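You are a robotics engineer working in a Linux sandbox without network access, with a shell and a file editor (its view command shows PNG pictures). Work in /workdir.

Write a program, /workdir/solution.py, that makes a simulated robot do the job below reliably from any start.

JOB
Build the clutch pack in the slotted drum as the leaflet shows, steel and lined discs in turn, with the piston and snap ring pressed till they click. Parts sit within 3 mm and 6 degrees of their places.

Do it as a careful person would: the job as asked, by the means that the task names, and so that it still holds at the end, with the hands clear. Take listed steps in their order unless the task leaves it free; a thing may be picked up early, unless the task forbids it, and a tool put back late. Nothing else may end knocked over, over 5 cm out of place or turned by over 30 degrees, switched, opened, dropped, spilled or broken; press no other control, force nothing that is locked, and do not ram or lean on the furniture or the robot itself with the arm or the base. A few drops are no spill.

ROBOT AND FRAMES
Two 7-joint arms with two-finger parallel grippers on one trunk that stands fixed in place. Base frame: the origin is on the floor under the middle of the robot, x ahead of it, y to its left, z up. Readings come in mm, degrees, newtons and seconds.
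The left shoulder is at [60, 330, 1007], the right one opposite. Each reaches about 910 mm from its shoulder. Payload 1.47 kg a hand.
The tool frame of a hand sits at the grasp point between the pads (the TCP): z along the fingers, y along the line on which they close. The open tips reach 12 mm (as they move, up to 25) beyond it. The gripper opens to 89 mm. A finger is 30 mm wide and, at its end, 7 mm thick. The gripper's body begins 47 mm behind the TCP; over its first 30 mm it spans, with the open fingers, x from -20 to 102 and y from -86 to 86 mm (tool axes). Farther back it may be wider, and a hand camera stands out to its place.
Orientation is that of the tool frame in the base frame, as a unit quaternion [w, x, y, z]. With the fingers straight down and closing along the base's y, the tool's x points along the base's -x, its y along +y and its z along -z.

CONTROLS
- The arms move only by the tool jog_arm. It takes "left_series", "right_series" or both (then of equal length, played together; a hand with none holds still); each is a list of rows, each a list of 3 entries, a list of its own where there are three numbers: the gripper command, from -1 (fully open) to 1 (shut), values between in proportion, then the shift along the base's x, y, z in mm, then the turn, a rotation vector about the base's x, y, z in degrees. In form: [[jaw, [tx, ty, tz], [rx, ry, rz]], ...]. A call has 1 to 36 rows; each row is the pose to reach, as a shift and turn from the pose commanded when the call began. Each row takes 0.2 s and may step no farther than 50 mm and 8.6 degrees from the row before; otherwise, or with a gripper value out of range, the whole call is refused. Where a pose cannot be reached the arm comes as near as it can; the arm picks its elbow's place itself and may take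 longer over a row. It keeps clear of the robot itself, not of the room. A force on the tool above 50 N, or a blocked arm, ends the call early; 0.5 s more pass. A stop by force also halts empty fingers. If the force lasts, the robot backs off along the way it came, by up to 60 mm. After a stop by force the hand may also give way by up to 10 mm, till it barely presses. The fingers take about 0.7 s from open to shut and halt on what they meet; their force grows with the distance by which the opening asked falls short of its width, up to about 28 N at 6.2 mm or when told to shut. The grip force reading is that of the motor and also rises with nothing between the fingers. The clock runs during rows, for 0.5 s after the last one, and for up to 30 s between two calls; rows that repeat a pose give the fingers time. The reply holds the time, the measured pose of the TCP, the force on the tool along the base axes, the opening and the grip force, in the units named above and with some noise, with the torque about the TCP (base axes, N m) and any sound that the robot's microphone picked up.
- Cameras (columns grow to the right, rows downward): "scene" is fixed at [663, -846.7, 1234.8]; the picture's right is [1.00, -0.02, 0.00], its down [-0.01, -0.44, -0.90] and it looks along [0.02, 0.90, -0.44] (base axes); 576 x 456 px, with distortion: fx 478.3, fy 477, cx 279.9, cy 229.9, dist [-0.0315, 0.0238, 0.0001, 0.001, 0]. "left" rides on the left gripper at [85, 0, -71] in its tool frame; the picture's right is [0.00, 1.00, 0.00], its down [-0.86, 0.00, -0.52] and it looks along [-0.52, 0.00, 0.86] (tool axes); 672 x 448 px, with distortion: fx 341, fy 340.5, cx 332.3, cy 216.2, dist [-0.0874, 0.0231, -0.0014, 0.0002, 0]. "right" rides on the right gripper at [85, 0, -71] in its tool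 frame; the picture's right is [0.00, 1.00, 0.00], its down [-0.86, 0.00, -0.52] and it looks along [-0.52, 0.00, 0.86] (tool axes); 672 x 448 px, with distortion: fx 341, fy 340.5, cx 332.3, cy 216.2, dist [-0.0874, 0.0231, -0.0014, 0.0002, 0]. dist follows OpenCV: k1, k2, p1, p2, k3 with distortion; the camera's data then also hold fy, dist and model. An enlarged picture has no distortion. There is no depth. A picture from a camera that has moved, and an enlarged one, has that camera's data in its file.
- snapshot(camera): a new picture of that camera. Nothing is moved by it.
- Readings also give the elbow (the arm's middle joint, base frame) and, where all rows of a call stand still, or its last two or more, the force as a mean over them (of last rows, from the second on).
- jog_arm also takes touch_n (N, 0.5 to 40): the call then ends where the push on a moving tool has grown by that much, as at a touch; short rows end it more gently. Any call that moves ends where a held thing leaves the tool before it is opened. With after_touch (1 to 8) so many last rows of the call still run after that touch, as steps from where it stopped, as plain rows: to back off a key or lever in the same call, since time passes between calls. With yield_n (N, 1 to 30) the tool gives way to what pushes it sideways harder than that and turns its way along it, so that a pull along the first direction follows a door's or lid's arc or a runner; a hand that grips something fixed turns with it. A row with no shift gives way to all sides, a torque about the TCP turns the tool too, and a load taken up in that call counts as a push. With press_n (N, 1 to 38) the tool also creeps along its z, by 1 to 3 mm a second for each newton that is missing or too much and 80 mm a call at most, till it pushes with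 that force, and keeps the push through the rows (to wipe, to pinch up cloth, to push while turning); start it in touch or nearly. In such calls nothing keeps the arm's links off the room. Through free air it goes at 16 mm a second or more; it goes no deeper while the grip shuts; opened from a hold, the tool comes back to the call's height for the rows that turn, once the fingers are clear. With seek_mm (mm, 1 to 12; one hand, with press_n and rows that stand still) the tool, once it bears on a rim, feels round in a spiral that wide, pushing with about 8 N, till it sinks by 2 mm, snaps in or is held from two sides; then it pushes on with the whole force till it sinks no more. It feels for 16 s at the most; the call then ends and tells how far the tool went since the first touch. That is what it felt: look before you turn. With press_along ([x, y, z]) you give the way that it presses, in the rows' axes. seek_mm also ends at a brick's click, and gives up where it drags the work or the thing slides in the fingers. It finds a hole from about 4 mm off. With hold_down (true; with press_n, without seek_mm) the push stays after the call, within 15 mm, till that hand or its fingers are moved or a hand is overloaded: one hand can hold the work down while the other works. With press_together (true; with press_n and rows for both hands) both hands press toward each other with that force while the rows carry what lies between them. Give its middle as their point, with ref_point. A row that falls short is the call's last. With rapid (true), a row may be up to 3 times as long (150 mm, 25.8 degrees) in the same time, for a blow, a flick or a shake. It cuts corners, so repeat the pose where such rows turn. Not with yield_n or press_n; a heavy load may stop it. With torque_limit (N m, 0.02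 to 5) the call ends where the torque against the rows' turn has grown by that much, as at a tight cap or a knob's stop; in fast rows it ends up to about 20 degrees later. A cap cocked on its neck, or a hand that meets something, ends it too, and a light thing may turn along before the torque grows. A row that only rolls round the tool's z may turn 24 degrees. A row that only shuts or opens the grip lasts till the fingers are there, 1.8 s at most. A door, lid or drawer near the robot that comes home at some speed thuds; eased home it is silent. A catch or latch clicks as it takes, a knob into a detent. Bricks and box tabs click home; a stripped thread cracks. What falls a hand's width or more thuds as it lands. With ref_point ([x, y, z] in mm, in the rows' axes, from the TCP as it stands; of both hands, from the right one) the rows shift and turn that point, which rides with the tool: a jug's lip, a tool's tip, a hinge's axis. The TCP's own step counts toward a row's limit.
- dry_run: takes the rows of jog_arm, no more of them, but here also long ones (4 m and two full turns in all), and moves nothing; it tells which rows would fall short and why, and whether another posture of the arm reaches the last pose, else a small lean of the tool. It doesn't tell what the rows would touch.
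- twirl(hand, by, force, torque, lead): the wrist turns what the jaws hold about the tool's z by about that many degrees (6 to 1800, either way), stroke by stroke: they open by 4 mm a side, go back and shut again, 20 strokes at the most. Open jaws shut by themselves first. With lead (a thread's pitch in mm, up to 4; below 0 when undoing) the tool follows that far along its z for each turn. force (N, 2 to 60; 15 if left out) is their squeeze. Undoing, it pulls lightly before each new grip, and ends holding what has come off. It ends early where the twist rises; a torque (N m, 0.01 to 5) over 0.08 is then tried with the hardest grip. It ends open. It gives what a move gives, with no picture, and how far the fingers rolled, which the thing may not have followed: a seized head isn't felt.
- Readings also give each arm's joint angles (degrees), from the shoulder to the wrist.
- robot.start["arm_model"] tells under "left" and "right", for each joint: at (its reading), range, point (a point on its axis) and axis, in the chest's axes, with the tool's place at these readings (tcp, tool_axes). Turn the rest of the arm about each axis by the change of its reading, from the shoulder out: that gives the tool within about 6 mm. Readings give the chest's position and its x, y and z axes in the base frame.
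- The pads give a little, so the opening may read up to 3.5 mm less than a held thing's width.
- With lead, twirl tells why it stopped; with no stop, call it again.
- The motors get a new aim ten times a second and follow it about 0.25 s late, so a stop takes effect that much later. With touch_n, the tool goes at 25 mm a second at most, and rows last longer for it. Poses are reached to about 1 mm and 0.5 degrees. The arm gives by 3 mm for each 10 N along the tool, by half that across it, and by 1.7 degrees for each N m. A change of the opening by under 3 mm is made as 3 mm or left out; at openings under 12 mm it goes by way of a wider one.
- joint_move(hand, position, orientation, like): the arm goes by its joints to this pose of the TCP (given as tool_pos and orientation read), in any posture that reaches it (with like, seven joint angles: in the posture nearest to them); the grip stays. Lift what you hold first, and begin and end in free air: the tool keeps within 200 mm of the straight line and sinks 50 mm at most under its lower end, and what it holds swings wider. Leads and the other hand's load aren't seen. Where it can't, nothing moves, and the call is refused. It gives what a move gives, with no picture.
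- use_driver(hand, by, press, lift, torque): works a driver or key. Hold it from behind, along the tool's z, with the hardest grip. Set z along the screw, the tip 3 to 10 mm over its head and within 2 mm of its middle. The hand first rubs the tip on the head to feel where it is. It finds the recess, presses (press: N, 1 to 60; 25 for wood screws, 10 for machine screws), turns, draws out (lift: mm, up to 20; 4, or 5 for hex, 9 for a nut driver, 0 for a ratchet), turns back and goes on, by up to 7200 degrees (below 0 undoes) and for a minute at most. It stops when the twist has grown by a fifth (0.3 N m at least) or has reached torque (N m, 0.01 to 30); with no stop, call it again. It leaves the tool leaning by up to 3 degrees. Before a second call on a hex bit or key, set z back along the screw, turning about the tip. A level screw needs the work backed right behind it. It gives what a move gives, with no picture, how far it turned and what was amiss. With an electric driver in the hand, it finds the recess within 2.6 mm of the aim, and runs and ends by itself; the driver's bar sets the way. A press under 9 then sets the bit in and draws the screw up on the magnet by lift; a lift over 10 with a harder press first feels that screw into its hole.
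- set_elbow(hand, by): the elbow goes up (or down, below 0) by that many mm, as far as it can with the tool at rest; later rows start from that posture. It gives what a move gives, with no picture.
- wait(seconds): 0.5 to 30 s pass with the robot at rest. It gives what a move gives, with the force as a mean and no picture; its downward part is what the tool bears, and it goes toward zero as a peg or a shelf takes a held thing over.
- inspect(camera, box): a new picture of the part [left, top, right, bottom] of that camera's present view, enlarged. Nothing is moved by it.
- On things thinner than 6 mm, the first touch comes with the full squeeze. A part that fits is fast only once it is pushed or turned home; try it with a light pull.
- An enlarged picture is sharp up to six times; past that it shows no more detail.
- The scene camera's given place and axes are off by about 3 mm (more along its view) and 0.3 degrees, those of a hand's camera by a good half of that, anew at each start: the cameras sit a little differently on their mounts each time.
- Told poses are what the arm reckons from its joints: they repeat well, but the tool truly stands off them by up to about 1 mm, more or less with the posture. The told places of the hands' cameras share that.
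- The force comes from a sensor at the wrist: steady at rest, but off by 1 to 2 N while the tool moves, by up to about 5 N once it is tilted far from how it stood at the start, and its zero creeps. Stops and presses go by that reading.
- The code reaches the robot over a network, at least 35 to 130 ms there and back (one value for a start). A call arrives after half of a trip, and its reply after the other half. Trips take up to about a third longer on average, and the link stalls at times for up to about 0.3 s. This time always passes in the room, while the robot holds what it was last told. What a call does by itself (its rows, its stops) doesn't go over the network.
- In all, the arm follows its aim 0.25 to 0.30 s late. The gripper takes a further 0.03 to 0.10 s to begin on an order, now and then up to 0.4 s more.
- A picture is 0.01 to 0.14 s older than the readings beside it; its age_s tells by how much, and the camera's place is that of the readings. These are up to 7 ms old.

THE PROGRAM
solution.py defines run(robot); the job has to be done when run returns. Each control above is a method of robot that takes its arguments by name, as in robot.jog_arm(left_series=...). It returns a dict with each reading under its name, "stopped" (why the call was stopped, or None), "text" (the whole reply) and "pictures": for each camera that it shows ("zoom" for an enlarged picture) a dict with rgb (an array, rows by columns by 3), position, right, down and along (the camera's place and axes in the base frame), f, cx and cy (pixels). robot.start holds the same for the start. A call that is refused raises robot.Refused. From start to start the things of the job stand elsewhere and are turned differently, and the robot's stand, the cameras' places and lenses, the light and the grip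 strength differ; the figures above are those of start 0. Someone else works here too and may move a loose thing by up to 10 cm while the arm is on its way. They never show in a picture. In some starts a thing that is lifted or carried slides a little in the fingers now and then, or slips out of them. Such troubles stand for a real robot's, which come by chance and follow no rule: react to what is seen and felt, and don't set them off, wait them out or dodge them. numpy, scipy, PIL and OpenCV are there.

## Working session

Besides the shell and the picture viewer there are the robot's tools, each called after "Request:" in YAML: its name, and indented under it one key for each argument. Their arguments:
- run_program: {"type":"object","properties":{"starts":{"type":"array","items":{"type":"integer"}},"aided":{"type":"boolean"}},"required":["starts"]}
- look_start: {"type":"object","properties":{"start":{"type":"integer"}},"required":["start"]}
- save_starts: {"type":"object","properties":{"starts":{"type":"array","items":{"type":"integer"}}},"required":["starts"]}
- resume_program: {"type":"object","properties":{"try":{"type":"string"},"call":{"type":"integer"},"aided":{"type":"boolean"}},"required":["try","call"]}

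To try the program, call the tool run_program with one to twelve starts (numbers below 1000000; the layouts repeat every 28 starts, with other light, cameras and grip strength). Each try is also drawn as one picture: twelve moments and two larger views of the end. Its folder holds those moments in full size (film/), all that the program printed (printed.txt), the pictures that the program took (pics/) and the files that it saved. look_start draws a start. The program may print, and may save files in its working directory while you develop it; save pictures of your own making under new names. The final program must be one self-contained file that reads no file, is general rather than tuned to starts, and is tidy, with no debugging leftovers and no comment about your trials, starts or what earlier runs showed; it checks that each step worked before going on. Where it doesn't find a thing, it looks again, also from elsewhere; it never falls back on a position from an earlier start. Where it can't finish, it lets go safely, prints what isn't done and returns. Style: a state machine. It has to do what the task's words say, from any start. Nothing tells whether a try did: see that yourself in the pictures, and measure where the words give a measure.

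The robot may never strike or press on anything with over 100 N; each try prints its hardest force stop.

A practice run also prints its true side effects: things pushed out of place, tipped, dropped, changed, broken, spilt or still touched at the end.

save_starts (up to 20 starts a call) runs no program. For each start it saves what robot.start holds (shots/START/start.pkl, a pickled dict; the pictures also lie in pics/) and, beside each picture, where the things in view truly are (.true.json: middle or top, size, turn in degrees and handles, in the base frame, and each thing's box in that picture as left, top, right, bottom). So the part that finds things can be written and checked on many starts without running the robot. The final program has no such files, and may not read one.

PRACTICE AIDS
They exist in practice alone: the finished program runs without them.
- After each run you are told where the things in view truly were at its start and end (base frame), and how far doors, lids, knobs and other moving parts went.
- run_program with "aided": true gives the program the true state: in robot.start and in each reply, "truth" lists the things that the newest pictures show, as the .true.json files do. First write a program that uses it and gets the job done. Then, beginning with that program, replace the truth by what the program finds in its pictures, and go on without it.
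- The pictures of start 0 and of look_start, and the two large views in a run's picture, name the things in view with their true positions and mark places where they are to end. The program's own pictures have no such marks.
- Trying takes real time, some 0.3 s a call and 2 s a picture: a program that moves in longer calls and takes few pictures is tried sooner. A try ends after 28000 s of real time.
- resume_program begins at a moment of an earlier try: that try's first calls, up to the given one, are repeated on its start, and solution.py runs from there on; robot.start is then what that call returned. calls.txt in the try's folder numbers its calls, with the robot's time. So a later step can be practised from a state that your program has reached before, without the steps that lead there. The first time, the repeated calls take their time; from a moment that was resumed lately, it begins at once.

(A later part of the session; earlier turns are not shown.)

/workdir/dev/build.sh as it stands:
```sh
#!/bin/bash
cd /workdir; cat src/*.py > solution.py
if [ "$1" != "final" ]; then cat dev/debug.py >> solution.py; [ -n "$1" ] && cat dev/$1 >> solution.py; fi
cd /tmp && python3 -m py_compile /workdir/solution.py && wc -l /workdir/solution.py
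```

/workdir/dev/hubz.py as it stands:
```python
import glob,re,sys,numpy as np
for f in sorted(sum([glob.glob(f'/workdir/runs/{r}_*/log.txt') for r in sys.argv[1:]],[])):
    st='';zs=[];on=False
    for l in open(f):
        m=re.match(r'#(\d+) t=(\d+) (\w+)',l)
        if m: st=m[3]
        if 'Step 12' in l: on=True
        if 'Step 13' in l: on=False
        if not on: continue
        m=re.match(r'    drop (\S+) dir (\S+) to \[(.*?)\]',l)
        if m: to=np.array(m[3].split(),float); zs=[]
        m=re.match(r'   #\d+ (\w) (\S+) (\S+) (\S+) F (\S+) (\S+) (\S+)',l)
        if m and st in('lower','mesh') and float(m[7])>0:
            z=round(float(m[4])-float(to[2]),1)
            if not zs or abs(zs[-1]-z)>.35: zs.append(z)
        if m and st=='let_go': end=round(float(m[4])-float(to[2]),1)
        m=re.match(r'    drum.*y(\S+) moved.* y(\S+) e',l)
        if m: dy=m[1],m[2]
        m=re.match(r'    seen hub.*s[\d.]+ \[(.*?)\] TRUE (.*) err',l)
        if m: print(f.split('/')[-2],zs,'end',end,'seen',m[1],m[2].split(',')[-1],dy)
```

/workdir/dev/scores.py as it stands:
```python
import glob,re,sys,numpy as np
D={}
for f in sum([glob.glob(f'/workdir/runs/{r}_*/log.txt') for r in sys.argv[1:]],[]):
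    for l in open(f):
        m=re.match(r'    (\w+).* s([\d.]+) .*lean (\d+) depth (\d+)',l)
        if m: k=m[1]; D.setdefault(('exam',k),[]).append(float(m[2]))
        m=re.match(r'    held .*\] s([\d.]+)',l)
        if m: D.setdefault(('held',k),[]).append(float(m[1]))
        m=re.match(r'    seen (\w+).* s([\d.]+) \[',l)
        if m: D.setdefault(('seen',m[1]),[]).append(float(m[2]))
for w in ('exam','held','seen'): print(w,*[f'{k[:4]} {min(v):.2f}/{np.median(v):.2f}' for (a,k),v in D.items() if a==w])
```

Request:
run_program:
  starts: [140,141,142,143,145,146,148,149,150,151,152,153]
  aided: true

```text
start 140: the program ran to its end; ended at 900 s after 645 calls; force stops 0; side effects: none; picture: runs/050_start140/film.png
truly, at the start (base frame, mm): return spring pack middle [591.0, 77.0, 766.0], turned -91.0 degrees; needle thrust race middle [590.0, 8.0, 764.0], turned -90.0 degrees; lugged steel disc middle [606.0, 198.0, 763.0], turned -65.0 degrees; lined disc middle [643.0, -90.0, 763.0], turned -87.0 degrees; lugged steel disc middle [765.0, 189.0, 763.0], turned -65.0 degrees; lined disc middle [759.0, -98.0, 763.0], turned -100.0 degrees; lugged steel disc middle [620.0, 330.0, 763.0], turned -54.0 degrees; lined disc middle [644.0, -202.0, 760.0], turned -85.0 degrees; lugged steel disc middle [755.0, 330.0, 763.0], turned -62.0 degrees; lined disc middle [755.0, -230.0, 763.0], turned -92.0 degrees; thick backing disc middle [598.0, 470.0, 764.0], turned -57.0 degrees; splined hub middle [677.0, -329.0, 776.0], turned 40.0 degrees; apply piston middle [713.0, 430.0, 769.0], turned -125.0 degrees; snap ring middle [620.0, -360.0, 767.0], turned -89.0 degrees; slotted drum middle [745.0, 50.0, 791.0], turned -90.0 degrees
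truly, at the end (base frame, mm): return spring pack middle [745.0, 49.0, 789.0], turned -91.0 degrees; needle thrust race middle [745.0, 50.0, 796.0], turned -32.0 degrees; lugged steel disc middle [745.0, 49.0, 803.0], turned -90.0 degrees; lined disc middle [745.0, 50.0, 805.0], turned -30.0 degrees; lugged steel disc middle [744.0, 49.0, 798.0], turned -90.0 degrees; lined disc middle [745.0, 49.0, 801.0], turned -90.0 degrees; lugged steel disc middle [745.0, 50.0, 813.0], turned -90.0 degrees; lined disc middle [745.0, 49.0, 810.0], turned -150.0 degrees; lugged steel disc middle [745.0, 50.0, 808.0], turned -90.0 degrees; lined disc middle [745.0, 50.0, 815.0], turned -90.0 degrees; thick backing disc middle [745.0, 50.0, 818.0], turned -90.0 degrees; splined hub middle [745.0, 50.0, 814.0], turned 60.0 degrees; apply piston middle [745.0, 50.0, 788.0], turned -164.0 degrees; snap ring middle [745.0, 50.0, 822.0], turned -91.0 degrees
The clutch pack is built.

start 141: the program ran to its end; ended at 900 s after 645 calls; force stops 0; side effects: none; picture: runs/050_start141/film.png
truly, at the start (base frame, mm): return spring pack middle [590.0, 88.0, 766.0], turned -90.0 degrees; needle thrust race middle [590.0, 8.0, 764.0], turned -90.0 degrees; lugged steel disc middle [620.0, 200.0, 763.0], turned -57.0 degrees; lined disc middle [627.0, -90.0, 763.0], turned -91.0 degrees; lugged steel disc middle [765.0, 185.0, 763.0], turned -62.0 degrees; lined disc middle [753.0, -120.0, 763.0], turned -93.0 degrees; lugged steel disc middle [619.0, 330.0, 770.0], turned -55.0 degrees; lined disc middle [619.0, -204.0, 763.0], turned -88.0 degrees; lugged steel disc middle [755.0, 330.0, 763.0], turned -62.0 degrees; lined disc middle [752.0,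 -241.0, 763.0], turned -96.0 degrees; thick backing disc middle [602.0, 477.0, 762.0], turned -58.0 degrees; splined hub middle [750.0, -393.0, 778.0], turned 28.0 degrees; apply piston middle [576.0, 328.0, 770.0], turned 151.0 degrees; snap ring middle [617.0, -323.0, 760.0], turned -91.0 degrees; slotted drum middle [745.0, 50.0, 791.0], turned -90.0 degrees
truly, at the end (base frame, mm): return spring pack middle [745.0, 50.0, 789.0], turned -89.0 degrees; needle thrust race middle [745.0, 50.0, 796.0], turned -33.0 degrees; lugged steel disc middle [745.0, 50.0, 803.0], turned -90.0 degrees; lined disc middle [745.0, 49.0, 805.0], turned -90.0 degrees; lugged steel disc middle [745.0, 50.0, 798.0], turned -90.0 degrees; lined disc middle [745.0, 50.0, 801.0], turned -90.0 degrees; lugged steel disc middle [745.0, 50.0, 813.0], turned -90.0 degrees; lined disc middle [745.0, 50.0, 810.0], turned -90.0 degrees; lugged steel disc middle [745.0, 49.0, 808.0], turned -90.0 degrees; lined disc middle [745.0, 50.0, 815.0], turned -90.0 degrees; thick backing disc middle [745.0, 50.0, 818.0], turned -150.0 degrees; splined hub middle [745.0, 49.0, 814.0], turned 60.0 degrees; apply piston middle [745.0, 50.0, 788.0], turned 122.0 degrees; snap ring middle [745.0, 50.0, 822.0], turned -91.0 degrees
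The clutch pack is built.

start 142: the program ran to its end; ended at 914 s after 640 calls; force stops 0; side effects: none; picture: runs/050_start142/film.png
truly, at the start (base frame, mm): return spring pack middle [585.0, -19.0, 766.0], turned -93.0 degrees; needle thrust race middle [590.0, -92.0, 764.0], turned -90.0 degrees; lugged steel disc middle [620.0, 100.0, 763.0], turned -57.0 degrees; lined disc middle [617.0, -203.0, 763.0], turned -87.0 degrees; lugged steel disc middle [769.0, 87.0, 763.0], turned -64.0 degrees; lined disc middle [759.0, -211.0, 763.0], turned -96.0 degrees; lugged steel disc middle [620.0, 230.0, 763.0], turned -54.0 degrees; lined disc middle [620.0, -339.0, 763.0], turned -87.0 degrees; lugged steel disc middle [755.0, 230.0, 763.0], turned -62.0 degrees; lined disc middle [756.0, -329.0, 763.0], turned -92.0 degrees; thick backing disc middle [619.0, 374.0, 764.0], turned -73.0 degrees; splined hub middle [646.0, -438.0, 781.0], turned 179.0 degrees; apply piston middle [733.0, 304.0, 772.0], turned -41.0 degrees; snap ring middle [620.0, -460.0, 763.0], turned -90.0 degrees
truly, at the end (base frame, mm): return spring pack middle [745.0, -50.0, 789.0], turned -91.0 degrees; needle thrust race middle [745.0, -49.0, 796.0], turned -150.0 degrees; lugged steel disc middle [745.0, -50.0, 803.0], turned -90.0 degrees; lined disc middle [745.0, -50.0, 805.0], turned -89.0 degrees; lugged steel disc middle [746.0, -50.0, 798.0], turned -89.0 degrees; lined disc middle [745.0, -50.0, 801.0], turned -89.0 degrees; lugged steel disc middle [745.0, -49.0, 813.0], turned -89.0 degrees; lined disc middle [745.0, -49.0, 815.0], turned -59.0 degrees; lugged steel disc middle [745.0, -50.0, 808.0], turned -89.0 degrees; lined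 disc middle [745.0, -49.0, 810.0], turned -89.0 degrees; thick backing disc middle [745.0, -49.0, 818.0], turned -89.0 degrees; splined hub middle [745.0, -50.0, 814.0], turned -149.0 degrees; apply piston middle [745.0, -50.0, 788.0], turned -68.0 degrees; snap ring middle [745.0, -49.0, 822.0], turned -90.0 degrees
The clutch pack is built.

start 143: the program ran to its end; ended at 845 s after 626 calls; force stops 0; side effects: none; picture: runs/050_start143/film.png
truly, at the start (base frame, mm): return spring pack middle [583.0, -12.0, 766.0], turned -91.0 degrees; needle thrust race middle [590.0, -92.0, 764.0], turned -90.0 degrees; lugged steel disc middle [620.0, 100.0, 763.0], turned -57.0 degrees; lined disc middle [620.0, -192.0, 763.0], turned -89.0 degrees; lugged steel disc middle [756.0, 86.0, 763.0], turned -64.0 degrees; lined disc middle [751.0, -218.0, 763.0], turned -95.0 degrees; lugged steel disc middle [620.0, 230.0, 763.0], turned -54.0 degrees; lined disc middle [620.0, -330.0, 763.0], turned -84.0 degrees; lugged steel disc middle [755.0, 230.0, 763.0], turned -62.0 degrees; lined disc middle [755.0, -330.0, 763.0], turned -92.0 degrees; thick backing disc middle [619.0, 359.0, 764.0], turned -60.0 degrees; splined hub middle [691.0, -425.0, 770.0], turned -113.0 degrees; apply piston middle [708.0, 385.0, 769.0], turned 135.0 degrees; snap ring middle [617.0, -444.0, 763.0], turned -89.0 degrees; slotted drum middle [745.0, -50.0, 791.0], turned -90.0 degrees
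truly, at the end (base frame, mm): return spring pack middle [745.0, -51.0, 789.0], turned -89.0 degrees; needle thrust race middle [745.0, -50.0, 796.0], turned -148.0 degrees; lugged steel disc middle [745.0, -50.0, 803.0], turned -91.0 degrees; lined disc middle [745.0, -50.0, 805.0], turned -91.0 degrees; lugged steel disc middle [744.0, -51.0, 798.0], turned -90.0 degrees; lined disc middle [745.0, -50.0, 801.0], turned -90.0 degrees; lugged steel disc middle [745.0, -50.0, 813.0], turned -90.0 degrees; lined disc middle [745.0, -50.0, 815.0], turned -60.0 degrees; lugged steel disc middle [745.0, -51.0, 808.0], turned -90.0 degrees; lined disc middle [745.0, -50.0, 810.0], turned -90.0 degrees; thick backing disc middle [745.0, -50.0, 818.0], turned -90.0 degrees; splined hub middle [745.0, -50.0, 814.0], turned -90.0 degrees; apply piston middle [745.0, -50.0, 788.0], turned 104.0 degrees; snap ring middle [745.0, -50.0, 822.0], turned -91.0 degrees
The clutch pack is built.

start 145: the program ran to its end; ended at 909 s after 664 calls; force stops 0; side effects: none; picture: runs/050_start145/film.png
truly, at the start (base frame, mm): return spring pack middle [590.0, 36.0, 766.0], turned -94.0 degrees; needle thrust race middle [590.0, -42.0, 764.0], turned -90.0 degrees; lugged steel disc middle [620.0, 150.0, 763.0], turned -57.0 degrees; lined disc middle [624.0, -160.0, 763.0], turned -92.0 degrees; lugged steel disc middle [773.0, 131.0, 761.0], turned -61.0 degrees; lined disc middle [755.0, -150.0, 763.0], turned -95.0 degrees; lugged steel disc middle [618.0, 279.0, 763.0], turned -53.0 degrees; lined disc middle [619.0, -272.0, 763.0], turned -90.0 degrees; lugged steel disc middle [755.0, 280.0, 763.0], turned -62.0 degrees; lined disc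 middle [750.0, -313.0, 762.0], turned -99.0 degrees; thick backing disc middle [621.0, 426.0, 764.0], turned -60.0 degrees; splined hub middle [625.0, -471.0, 775.0], turned -111.0 degrees; apply piston middle [630.0, 271.0, 773.0], turned -159.0 degrees; snap ring middle [622.0, -423.0, 773.0], turned -90.0 degrees; slotted drum middle [745.0, 0.0, 791.0], turned -90.0 degrees
truly, at the end (base frame, mm): return spring pack middle [745.0, 0.0, 789.0], turned -97.0 degrees; needle thrust race middle [745.0, 0.0, 796.0], turned -31.0 degrees; lugged steel disc middle [745.0, 0.0, 803.0], turned -89.0 degrees; lined disc middle [745.0, 0.0, 805.0], turned -89.0 degrees; lugged steel disc middle [745.0, 0.0, 798.0], turned -29.0 degrees; lined disc middle [745.0, 0.0, 801.0], turned -89.0 degrees; lugged steel disc middle [745.0, 0.0, 813.0], turned -89.0 degrees; lined disc middle [745.0, 0.0, 810.0], turned -89.0 degrees; lugged steel disc middle [745.0, 0.0, 808.0], turned -89.0 degrees; lined disc middle [745.0, 0.0, 815.0], turned -89.0 degrees; thick backing disc middle [745.0, 0.0, 818.0], turned -89.0 degrees; splined hub middle [745.0, 0.0, 814.0], turned -59.0 degrees; apply piston middle [745.0, 0.0, 788.0], turned -178.0 degrees; snap ring middle [745.0, 0.0, 822.0], turned -90.0 degrees
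The clutch pack is built.

start 146: the program ran to its end; ended at 918 s after 649 calls; force stops 0; side effects: none; picture: runs/050_start146/film.png
truly, at the start (base frame, mm): return spring pack middle [590.0, -12.0, 766.0], turned -90.0 degrees; needle thrust race middle [590.0, -92.0, 764.0], turned -90.0 degrees; lugged steel disc middle [619.0, 101.0, 763.0], turned -58.0 degrees; lined disc middle [620.0, -200.0, 763.0], turned -87.0 degrees; lugged steel disc middle [774.0, 86.0, 761.0], turned -68.0 degrees; lined disc middle [755.0, -200.0, 763.0], turned -95.0 degrees; lugged steel disc middle [622.0, 226.0, 763.0], turned -51.0 degrees; lined disc middle [613.0, -338.0, 763.0], turned -86.0 degrees; lugged steel disc middle [755.0, 230.0, 763.0], turned -62.0 degrees; lined disc middle [754.0, -339.0, 763.0], turned -87.0 degrees; thick backing disc middle [628.0, 372.0, 764.0], turned -58.0 degrees; splined hub middle [746.0, -447.0, 778.0], turned -140.0 degrees; apply piston middle [627.0, 277.0, 772.0], turned 148.0 degrees; snap ring middle [619.0, -468.0, 763.0], turned -84.0 degrees; slotted drum middle [745.0, -50.0, 791.0], turned -90.0 degrees
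truly, at the end (base frame, mm): return spring pack middle [745.0, -51.0, 789.0], turned -90.0 degrees; needle thrust race middle [745.0, -50.0, 796.0], turned -148.0 degrees; lugged steel disc middle [746.0, -50.0, 803.0], turned -90.0 degrees; lined disc middle [745.0, -50.0, 805.0], turned -90.0 degrees; lugged steel disc middle [745.0, -51.0, 798.0], turned -30.0 degrees; lined disc middle [746.0, -50.0, 801.0], turned -90.0 degrees; lugged steel disc middle [745.0, -50.0, 813.0], turned -90.0 degrees; lined disc middle [745.0, -51.0, 815.0], turned -60.0 degrees; lugged steel disc middle [745.0, -51.0, 808.0], turned -90.0 degrees; lined disc middle [745.0, -50.0, 810.0], turned -60.0 degrees; thick backing disc middle [744.0, -51.0, 818.0], turned -90.0 degrees; splined hub middle [745.0, -51.0, 814.0], turned -90.0 degrees; apply piston middle [745.0, -50.0, 788.0], turned 129.0 degrees; snap ring middle [745.0, -50.0, 822.0], turned -90.0 degrees
The clutch pack is built.

start 148: the program ran to its end; ended at 910 s after 680 calls; force stops 0; side effects: none; picture: runs/050_start148/film.png
truly, at the start (base frame, mm): return spring pack middle [598.0, -129.0, 765.0], turned -91.0 degrees; needle thrust race middle [590.0, -192.0, 764.0], turned -90.0 degrees; lugged steel disc middle [607.0, 3.0, 763.0], turned -52.0 degrees; lined disc middle [620.0, -300.0, 763.0], turned -87.0 degrees; lugged steel disc middle [773.0, -19.0, 761.0], turned -68.0 degrees; lined disc middle [729.0, -319.0, 762.0], turned -95.0 degrees; lugged steel disc middle [620.0, 130.0, 763.0], turned -54.0 degrees; lined disc middle [620.0, -430.0, 763.0], turned -84.0 degrees; lugged steel disc middle [754.0, 130.0, 763.0], turned -62.0 degrees; lined disc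 middle [757.0, -437.0, 763.0], turned -92.0 degrees; thick backing disc middle [636.0, 274.0, 762.0], turned -65.0 degrees; splined hub middle [710.0, -323.0, 777.0], turned 9.0 degrees; apply piston middle [766.0, 153.0, 773.0], turned 91.0 degrees; snap ring middle [620.0, -557.0, 763.0], turned -92.0 degrees; slotted drum middle [745.0, -150.0, 791.0], turned -90.0 degrees
truly, at the end (base frame, mm): return spring pack middle [745.0, -150.0, 789.0], turned -94.0 degrees; needle thrust race middle [745.0, -150.0, 796.0], turned -147.0 degrees; lugged steel disc middle [745.0, -150.0, 803.0], turned -30.0 degrees; lined disc middle [744.0, -150.0, 801.0], turned -90.0 degrees; lugged steel disc middle [745.0, -150.0, 798.0], turned -29.0 degrees; lined disc middle [745.0, -150.0, 815.0], turned 1.0 degrees; lugged steel disc middle [744.0, -150.0, 808.0], turned -90.0 degrees; lined disc middle [744.0, -149.0, 810.0], turned -60.0 degrees; lugged steel disc middle [745.0, -150.0, 813.0], turned -89.0 degrees; lined disc middle [744.0, -149.0, 805.0], turned -60.0 degrees; thick backing disc middle [745.0, -150.0, 818.0], turned -150.0 degrees; splined hub middle [744.0, -150.0, 814.0], turned 30.0 degrees; apply piston middle [745.0, -150.0, 788.0], turned 51.0 degrees; snap ring middle [745.0, -149.0, 822.0], turned -87.0 degrees; slotted drum middle [745.0, -150.0, 791.0], turned -89.0 degrees
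The clutch pack is built.

start 149: the program ran to its end; ended at 891 s after 631 calls; force stops 0; side effects: none; picture: runs/050_start149/film.png
truly, at the start (base frame, mm): return spring pack middle [590.0, -21.0, 766.0], turned -90.0 degrees; needle thrust race middle [590.0, -92.0, 764.0], turned -90.0 degrees; lugged steel disc middle [603.0, 101.0, 763.0], turned -57.0 degrees; lined disc middle [620.0, -200.0, 763.0], turned -87.0 degrees; lugged steel disc middle [745.0, 124.0, 762.0], turned -82.0 degrees; lined disc middle [757.0, -210.0, 763.0], turned -101.0 degrees; lugged steel disc middle [620.0, 230.0, 763.0], turned -54.0 degrees; lined disc middle [628.0, -336.0, 763.0], turned -83.0 degrees; lugged steel disc middle [767.0, 273.0, 764.0], turned -61.0 degrees; lined disc middle [747.0, -327.0, 763.0], turned -89.0 degrees; thick backing disc middle [620.0, 360.0, 764.0], turned -60.0 degrees; splined hub middle [760.0, -459.0, 778.0], turned 18.0 degrees; apply piston middle [857.0, 282.0, 762.0], turned -160.0 degrees; snap ring middle [622.0, -458.0, 763.0], turned -93.0 degrees
truly, at the end (base frame, mm): return spring pack middle [745.0, -50.0, 789.0], turned -95.0 degrees; needle thrust race middle [745.0, -51.0, 796.0], turned -146.0 degrees; lugged steel disc middle [745.0, -51.0, 803.0], turned -89.0 degrees; lined disc middle [744.0, -51.0, 805.0], turned -86.0 degrees; lugged steel disc middle [745.0, -51.0, 798.0], turned -29.0 degrees; lined disc middle [744.0, -51.0, 801.0], turned -86.0 degrees; lugged steel disc middle [745.0, -51.0, 808.0], turned -89.0 degrees; lined disc middle [744.0, -51.0, 815.0], turned -56.0 degrees; lugged steel disc middle [745.0, -51.0, 813.0], turned -149.0 degrees; lined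 disc middle [744.0, -51.0, 810.0], turned -56.0 degrees; thick backing disc middle [745.0, -51.0, 818.0], turned -89.0 degrees; splined hub middle [744.0, -51.0, 814.0], turned 34.0 degrees; apply piston middle [745.0, -51.0, 788.0], turned 172.0 degrees; snap ring middle [745.0, -50.0, 822.0], turned -89.0 degrees
The clutch pack is built.

start 150: the program ran to its end; ended at 988 s after 701 calls; force stops 0; side effects: none; picture: runs/050_start150/film.png
truly, at the start (base frame, mm): return spring pack middle [597.0, -16.0, 766.0], turned -93.0 degrees; needle thrust race middle [588.0, -88.0, 764.0], turned -89.0 degrees; lugged steel disc middle [620.0, 100.0, 763.0], turned -57.0 degrees; lined disc middle [616.0, -215.0, 763.0], turned -91.0 degrees; lugged steel disc middle [768.0, 84.0, 762.0], turned -67.0 degrees; lined disc middle [751.0, -196.0, 763.0], turned -92.0 degrees; lugged steel disc middle [620.0, 230.0, 763.0], turned -54.0 degrees; lined disc middle [617.0, -325.0, 763.0], turned -85.0 degrees; lugged steel disc middle [755.0, 230.0, 763.0], turned -62.0 degrees; lined disc middle [761.0, -332.0, 763.0], turned -101.0 degrees; thick backing disc middle [599.0, 362.0, 764.0], turned -60.0 degrees; splined hub middle [688.0, -343.0, 770.0], turned -36.0 degrees; apply piston middle [786.0, 315.0, 772.0], turned 91.0 degrees; snap ring middle [628.0, -476.0, 762.0], turned -90.0 degrees
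truly, at the end (base frame, mm): return spring pack middle [745.0, -50.0, 789.0], turned -95.0 degrees; lugged steel disc middle [745.0, -50.0, 803.0], turned -93.0 degrees; lined disc middle [745.0, -50.0, 805.0], turned -94.0 degrees; lugged steel disc middle [745.0, -50.0, 798.0], turned -34.0 degrees; lined disc middle [745.0, -50.0, 801.0], turned -94.0 degrees; lugged steel disc middle [745.0, -50.0, 808.0], turned -93.0 degrees; lined disc middle [745.0, -50.0, 815.0], turned -64.0 degrees; lugged steel disc middle [745.0, -50.0, 813.0], turned -93.0 degrees; lined disc middle [745.0, -50.0, 810.0], turned -94.0 degrees; thick backing disc middle [745.0, -50.0, 818.0], turned -153.0 degrees; splined hub middle [745.0, -50.0, 814.0], turned -4.0 degrees; apply piston middle [745.0, -50.0, 788.0], turned 58.0 degrees; snap ring middle [745.0, -49.0, 822.0], turned -94.0 degrees
The clutch pack is built.

start 151: the program ran to its end; ended at 885 s after 647 calls; force stops 0; side effects: none; picture: runs/050_start151/film.png
truly, at the start (base frame, mm): return spring pack middle [593.0, -19.0, 766.0], turned -88.0 degrees; needle thrust race middle [588.0, -87.0, 764.0], turned -88.0 degrees; lugged steel disc middle [620.0, 100.0, 763.0], turned -57.0 degrees; lined disc middle [627.0, -215.0, 763.0], turned -84.0 degrees; lugged steel disc middle [755.0, 97.0, 763.0], turned -67.0 degrees; lined disc middle [752.0, -199.0, 763.0], turned -88.0 degrees; lugged steel disc middle [620.0, 230.0, 763.0], turned -54.0 degrees; lined disc middle [619.0, -329.0, 763.0], turned -86.0 degrees; lugged steel disc middle [755.0, 230.0, 763.0], turned -62.0 degrees; lined disc middle [752.0, -326.0, 763.0], turned -94.0 degrees; thick backing disc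 middle [707.0, 368.0, 762.0], turned -54.0 degrees; splined hub middle [808.0, -395.0, 770.0], turned 118.0 degrees; apply piston middle [720.0, 171.0, 773.0], turned 169.0 degrees; snap ring middle [612.0, -437.0, 762.0], turned -92.0 degrees
truly, at the end (base frame, mm): return spring pack middle [745.0, -50.0, 789.0], turned -88.0 degrees; needle thrust race middle [745.0, -51.0, 796.0], turned -152.0 degrees; lugged steel disc middle [745.0, -51.0, 803.0], turned -89.0 degrees; lined disc middle [745.0, -51.0, 805.0], turned -89.0 degrees; lugged steel disc middle [745.0, -50.0, 798.0], turned -90.0 degrees; lined disc middle [745.0, -51.0, 801.0], turned -89.0 degrees; lugged steel disc middle [745.0, -51.0, 813.0], turned -89.0 degrees; lined disc middle [745.0, -51.0, 815.0], turned -59.0 degrees; lugged steel disc middle [745.0, -51.0, 808.0], turned -89.0 degrees; lined disc middle [745.0, -51.0, 810.0], turned -89.0 degrees; thick backing disc middle [745.0, -51.0, 818.0], turned -89.0 degrees; splined hub middle [745.0, -51.0, 814.0], turned 151.0 degrees; apply piston middle [745.0, -51.0, 788.0], turned 150.0 degrees; snap ring middle [745.0, -50.0, 822.0], turned -90.0 degrees
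The clutch pack is built.

start 152: the program ran to its end; ended at 978 s after 685 calls; force stops 0; side effects: none; picture: runs/050_start152/film.png
truly, at the start (base frame, mm): return spring pack middle [593.0, -28.0, 766.0], turned -94.0 degrees; needle thrust race middle [590.0, -92.0, 764.0], turned -90.0 degrees; lugged steel disc middle [620.0, 100.0, 763.0], turned -57.0 degrees; lined disc middle [619.0, -199.0, 773.0], turned -84.0 degrees; lugged steel disc middle [755.0, 100.0, 763.0], turned -65.0 degrees; lined disc middle [752.0, -189.0, 763.0], turned -93.0 degrees; lugged steel disc middle [618.0, 238.0, 763.0], turned -41.0 degrees; lined disc middle [617.0, -328.0, 763.0], turned -87.0 degrees; lugged steel disc middle [755.0, 230.0, 763.0], turned -62.0 degrees; lined disc middle [754.0, -311.0, 763.0], turned -92.0 degrees; thick backing disc middle [604.0, 367.0, 764.0], turned -54.0 degrees; splined hub middle [571.0, -213.0, 775.0], turned -83.0 degrees; apply piston middle [590.0, 246.0, 773.0], turned -65.0 degrees; snap ring middle [673.0, -444.0, 760.0], turned -85.0 degrees; slotted drum middle [745.0, -50.0, 791.0], turned -90.0 degrees
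truly, at the end (base frame, mm): return spring pack middle [745.0, -50.0, 789.0], turned -95.0 degrees; needle thrust race middle [746.0, -50.0, 796.0], turned -146.0 degrees; lugged steel disc middle [745.0, -50.0, 803.0], turned -87.0 degrees; lined disc middle [745.0, -51.0, 815.0], turned -85.0 degrees; lugged steel disc middle [745.0, -50.0, 798.0], turned -88.0 degrees; lined disc middle [745.0, -51.0, 801.0], turned -87.0 degrees; lugged steel disc middle [745.0, -51.0, 813.0], turned -87.0 degrees; lined disc middle [745.0, -51.0, 810.0], turned -55.0 degrees; lugged steel disc middle [745.0, -51.0, 808.0], turned -87.0 degrees; lined disc middle [745.0, -51.0, 805.0], turned -85.0 degrees; thick backing disc middle [745.0, -51.0, 818.0], turned -87.0 degrees; splined hub middle [745.0, -51.0, 814.0], turned -56.0 degrees; apply piston middle [745.0, -50.0, 788.0], turned -83.0 degrees; snap ring middle [745.0, -50.0, 822.0], turned -88.0 degrees
The clutch pack is built.

start 153: the program ran to its end; ended at 914 s after 641 calls; force stops 0; side effects: none; picture: runs/050_start153/film.png
truly, at the start (base frame, mm): return spring pack middle [590.0, -12.0, 766.0], turned -90.0 degrees; needle thrust race middle [590.0, -92.0, 764.0], turned -90.0 degrees; lugged steel disc middle [599.0, 99.0, 763.0], turned -61.0 degrees; lined disc middle [618.0, -207.0, 763.0], turned -81.0 degrees; lugged steel disc middle [764.0, 86.0, 763.0], turned -63.0 degrees; lined disc middle [759.0, -204.0, 763.0], turned -91.0 degrees; lugged steel disc middle [620.0, 230.0, 763.0], turned -54.0 degrees; lined disc middle [625.0, -318.0, 763.0], turned -93.0 degrees; lugged steel disc middle [755.0, 230.0, 763.0], turned -62.0 degrees; lined disc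 middle [755.0, -341.0, 763.0], turned -92.0 degrees; thick backing disc middle [603.0, 362.0, 764.0], turned -49.0 degrees; splined hub middle [759.0, -557.0, 766.0], turned 89.0 degrees; apply piston middle [754.0, 245.0, 773.0], turned -164.0 degrees; snap ring middle [624.0, -466.0, 763.0], turned -88.0 degrees; slotted drum middle [745.0, -50.0, 791.0], turned -90.0 degrees
truly, at the end (base frame, mm): return spring pack middle [744.0, -50.0, 789.0], turned -90.0 degrees; needle thrust race middle [745.0, -50.0, 796.0], turned -148.0 degrees; lugged steel disc middle [745.0, -50.0, 803.0], turned -90.0 degrees; lined disc middle [745.0, -50.0, 805.0], turned -60.0 degrees; lugged steel disc middle [745.0, -50.0, 798.0], turned -90.0 degrees; lined disc middle [745.0, -50.0, 801.0], turned -90.0 degrees; lugged steel disc middle [745.0, -50.0, 808.0], turned -90.0 degrees; lined disc middle [745.0, -50.0, 815.0], turned -90.0 degrees; lugged steel disc middle [745.0, -50.0, 813.0], turned -90.0 degrees; lined disc middle [745.0, -50.0, 810.0], turned -90.0 degrees; thick backing disc middle [745.0, -50.0, 818.0], turned -91.0 degrees; splined hub middle [745.0, -50.0, 814.0], turned 119.0 degrees; apply piston middle [745.0, -50.0, 788.0], turned 176.0 degrees; snap ring middle [745.0, -50.0, 822.0], turned -91.0 degrees
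The clutch pack is built.
```

```bash
cd /workdir; python3 dev/sum.py 050; python3 dev/hubz.py 050 | cut -c1-170; python3 dev/scores.py 050
```

```text
050_start140 steps 14 mesh0s[] aside:snap off:snap30/5#592[1,-2,-1,-1,1,-4]
050_start141 steps 14 SLID:backin27/5#494[2,-1,0,1,-1,0] mesh0s[] examine>choose#570 aside:snap off:snap30/5#594[0,-3,-1,-1,1,-5]
050_start142 steps 14 mesh18s[5.5, -5.1]
050_start143 steps 14 off:thrust9/7#157[1,-1,-1,-3,-2,0] mesh0s[]
050_start145 steps 14 survey#429 mesh33s[5.5, 5.5, -5.1]
050_start146 steps 14 survey#422 mesh0s[]
050_start148 steps 14 aside:piston survey#445 aside:hub mesh0s[]
050_start149 steps 14 off:steel33/5#198[-2,0,2,0,-2,0] mesh31s[5.5, 5.5, -5.6] SLID:snap24/5#586[0,-2,0,-4,-1,-2]
050_start150 steps 14 NOTHELD:piston24/12#45 recover#47 survey#55 survey#472 mesh33s[5.5, 5.5, 5.5, 5.5]
050_start151 steps 14 off:thrust9/7#161[-1,-1,-2,-3,0,0] mesh11s[5.5]
050_start152 steps 14 survey#425 aside:hub mesh12s[5.5]
050_start153 steps 14 off:thrust9/7#163[0,-3,-3,-4,-2,-1] SLID:thrust9/7#169[0,2,2,3,1,1] survey#422 mesh0s[]
050_start140 [] end -2.0 seen -0.   0.1 -0.4  814.0] t0 y60 ('-89.7', '-90')
050_start141 [0.7] end 0.8 seen -0.3 -0.2  0.2  814.0] t0 y60 ('-89.8', '-90')
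050_start142 [7.9, 1.9] end 0.7 seen -0.4  0.3 -0.2  814.0] t0 y-149 ('-89.3', '-89')
050_start143 [1.2] end 1.2 seen -0.1  0.1 -0.1  814.0] t0 y-90 ('-90.2', '-90')
050_start145 [18.6, 4.1, 0.4] end 0.5 seen  0.  -0.3 -0.   814.0] t0 y-59 ('-89.0', '-89')
050_start146 [0.9] end 0.9 seen  0.  -0.2  0.6  814.0] t0 y-90 ('-89.9', '-90')
050_start148 [0.7] end 0.8 seen -0.3  0.2 -0.1  814.0] t0 y30 ('-89.9', '-90')
050_start149 [13.8, 4.4, 1.3] end 0.7 seen -0.2  0.1  0.2  814.0] t0 y34 ('-88.6', '-89')
050_start150 [13.1, 8.1, 3.6] end 1.0 seen 0.2 0.4 0.3  814.0] t0 y-4 ('-93.2', '-93')
050_start151 [4.6, 0.9] end 0.9 seen -0.4 -0.2  0.5  814.0] t0 y151 ('-89.7', '-89')
050_start152 [9.2, 8.6, 2.4, 1.6] end 1.7 seen -0.1 -0.1 -0.2  814.0] t0 y-56 ('-87.6', '-88')
050_start153 [0.8] end 0.9 seen -0.1 -0.4  0.1  814.0] t0 y119 ('-89.8', '-90')
exam pist 0.59/0.69 spri 0.69/0.76 thru 0.73/0.80 stee 0.54/0.67 line 0.63/0.85 back 0.60/0.75 hub 0.60/0.67 snap 0.59/0.75
held pist 0.69/0.77 spri 0.68/0.71 thru 0.64/0.70 stee 0.60/0.78 line 0.84/0.89 back 0.71/0.80 hub 0.65/0.72 snap 0.70/0.78
seen pist 0.67/0.71 spri 0.67/0.72 thru 0.66/0.73 stee 0.64/0.78 line 0.69/0.86 back 0.63/0.73 hub 0.62/0.71 snap 0.70/0.74
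```

```bash
cd /workdir && bash dev/build.sh final && wc -l solution.py && awk 'length>100' solution.py | wc -l && grep -n -i -E "debug|truth|log\(|open\(|pickle|trial|earlier" solution.py | head -30; python3 -c "import solution" && echo ok
```

```text
1643 /workdir/solution.py
1643 solution.py
0
357:    return cv2.GaussianBlur(np.log(np.asarray(picture["rgb"], np.float32) + 14), (0, 0), 0.8)
587:GLARE = np.log(250 + 14)        # tone at which a colour is washed out
917:def plan_release(station, kind, grasp, held, seat, things, earlier=None, spare=0.0):
922:    if earlier is not None:
923:        costs += 5 * (np.abs(wrap(turns - (seat.inverse() @ earlier @ held).yaw)) > 5)
ok
```

```bash
cd /workdir && sed -n 1,620p solution.py | head -5; cat dev/build.sh; ls dev src runs | head -100
```

```text
"""Builds the clutch pack in the slotted drum, in the leaflet's order.

Lengths are in mm, angles in degrees, forces in N. Parts are found by fitting their outlines
to the hand cameras' pictures. Discs and the snap ring are carried on fingers spread inside
their bore, the other parts are pinched. The hands lean outwards to reach the drum.
#!/bin/bash
cd /workdir; cat src/*.py > solution.py
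if [ "$1" != "final" ]; then cat dev/debug.py >> solution.py; [ -n "$1" ] && cat dev/$1 >> solution.py; fi
cd /tmp && python3 -m py_compile /workdir/solution.py && wc -l /workdir/solution.py
dev:
_r.py
build.sh
chaos.py
col.py
debug.py
drift.py
e1.py
e10.py
e2.py
e3.py
e4.py
e5.py
e6.py
e7.py
e8.py
e9.py
ed.py
elib.py
hubz.py
meas.py
mk.sh
mk2.sh
off.py
rect.py
resume.py
scores.py
show.sh
sum.py
surv.py
t1.py
t10.py
t11.py
t12.py
t13.py
t14.py
t15.py
t2.py
t2b.py
t3.py
t4.py
t5.py
t6.py
t7.py
t8.py
t9.py
x1.py
x2.py
xlib.py
yaws.py

runs:
002_start0
003_start0
004_start0
005_start0
006_start0
007_start0
008_start0
009_start1
009_start2
009_start5
009_start8
010_start1
010_start10
010_start11
010_start12
010_start13
010_start2
010_start3
010_start4
010_start5
010_start6
010_start7
010_start9
011_start0
012_start0
013_start6
013_start9
014_start2
015_start2
016_start2
016_start3
017_start3
018_start3
019_start2
019_start3
020_start3
021_start3
022_start2
022_start3
023_start2
024_start3
025_start3
026_start3
027_start3
028_start3
029_start3
030_start3
031_start3
```

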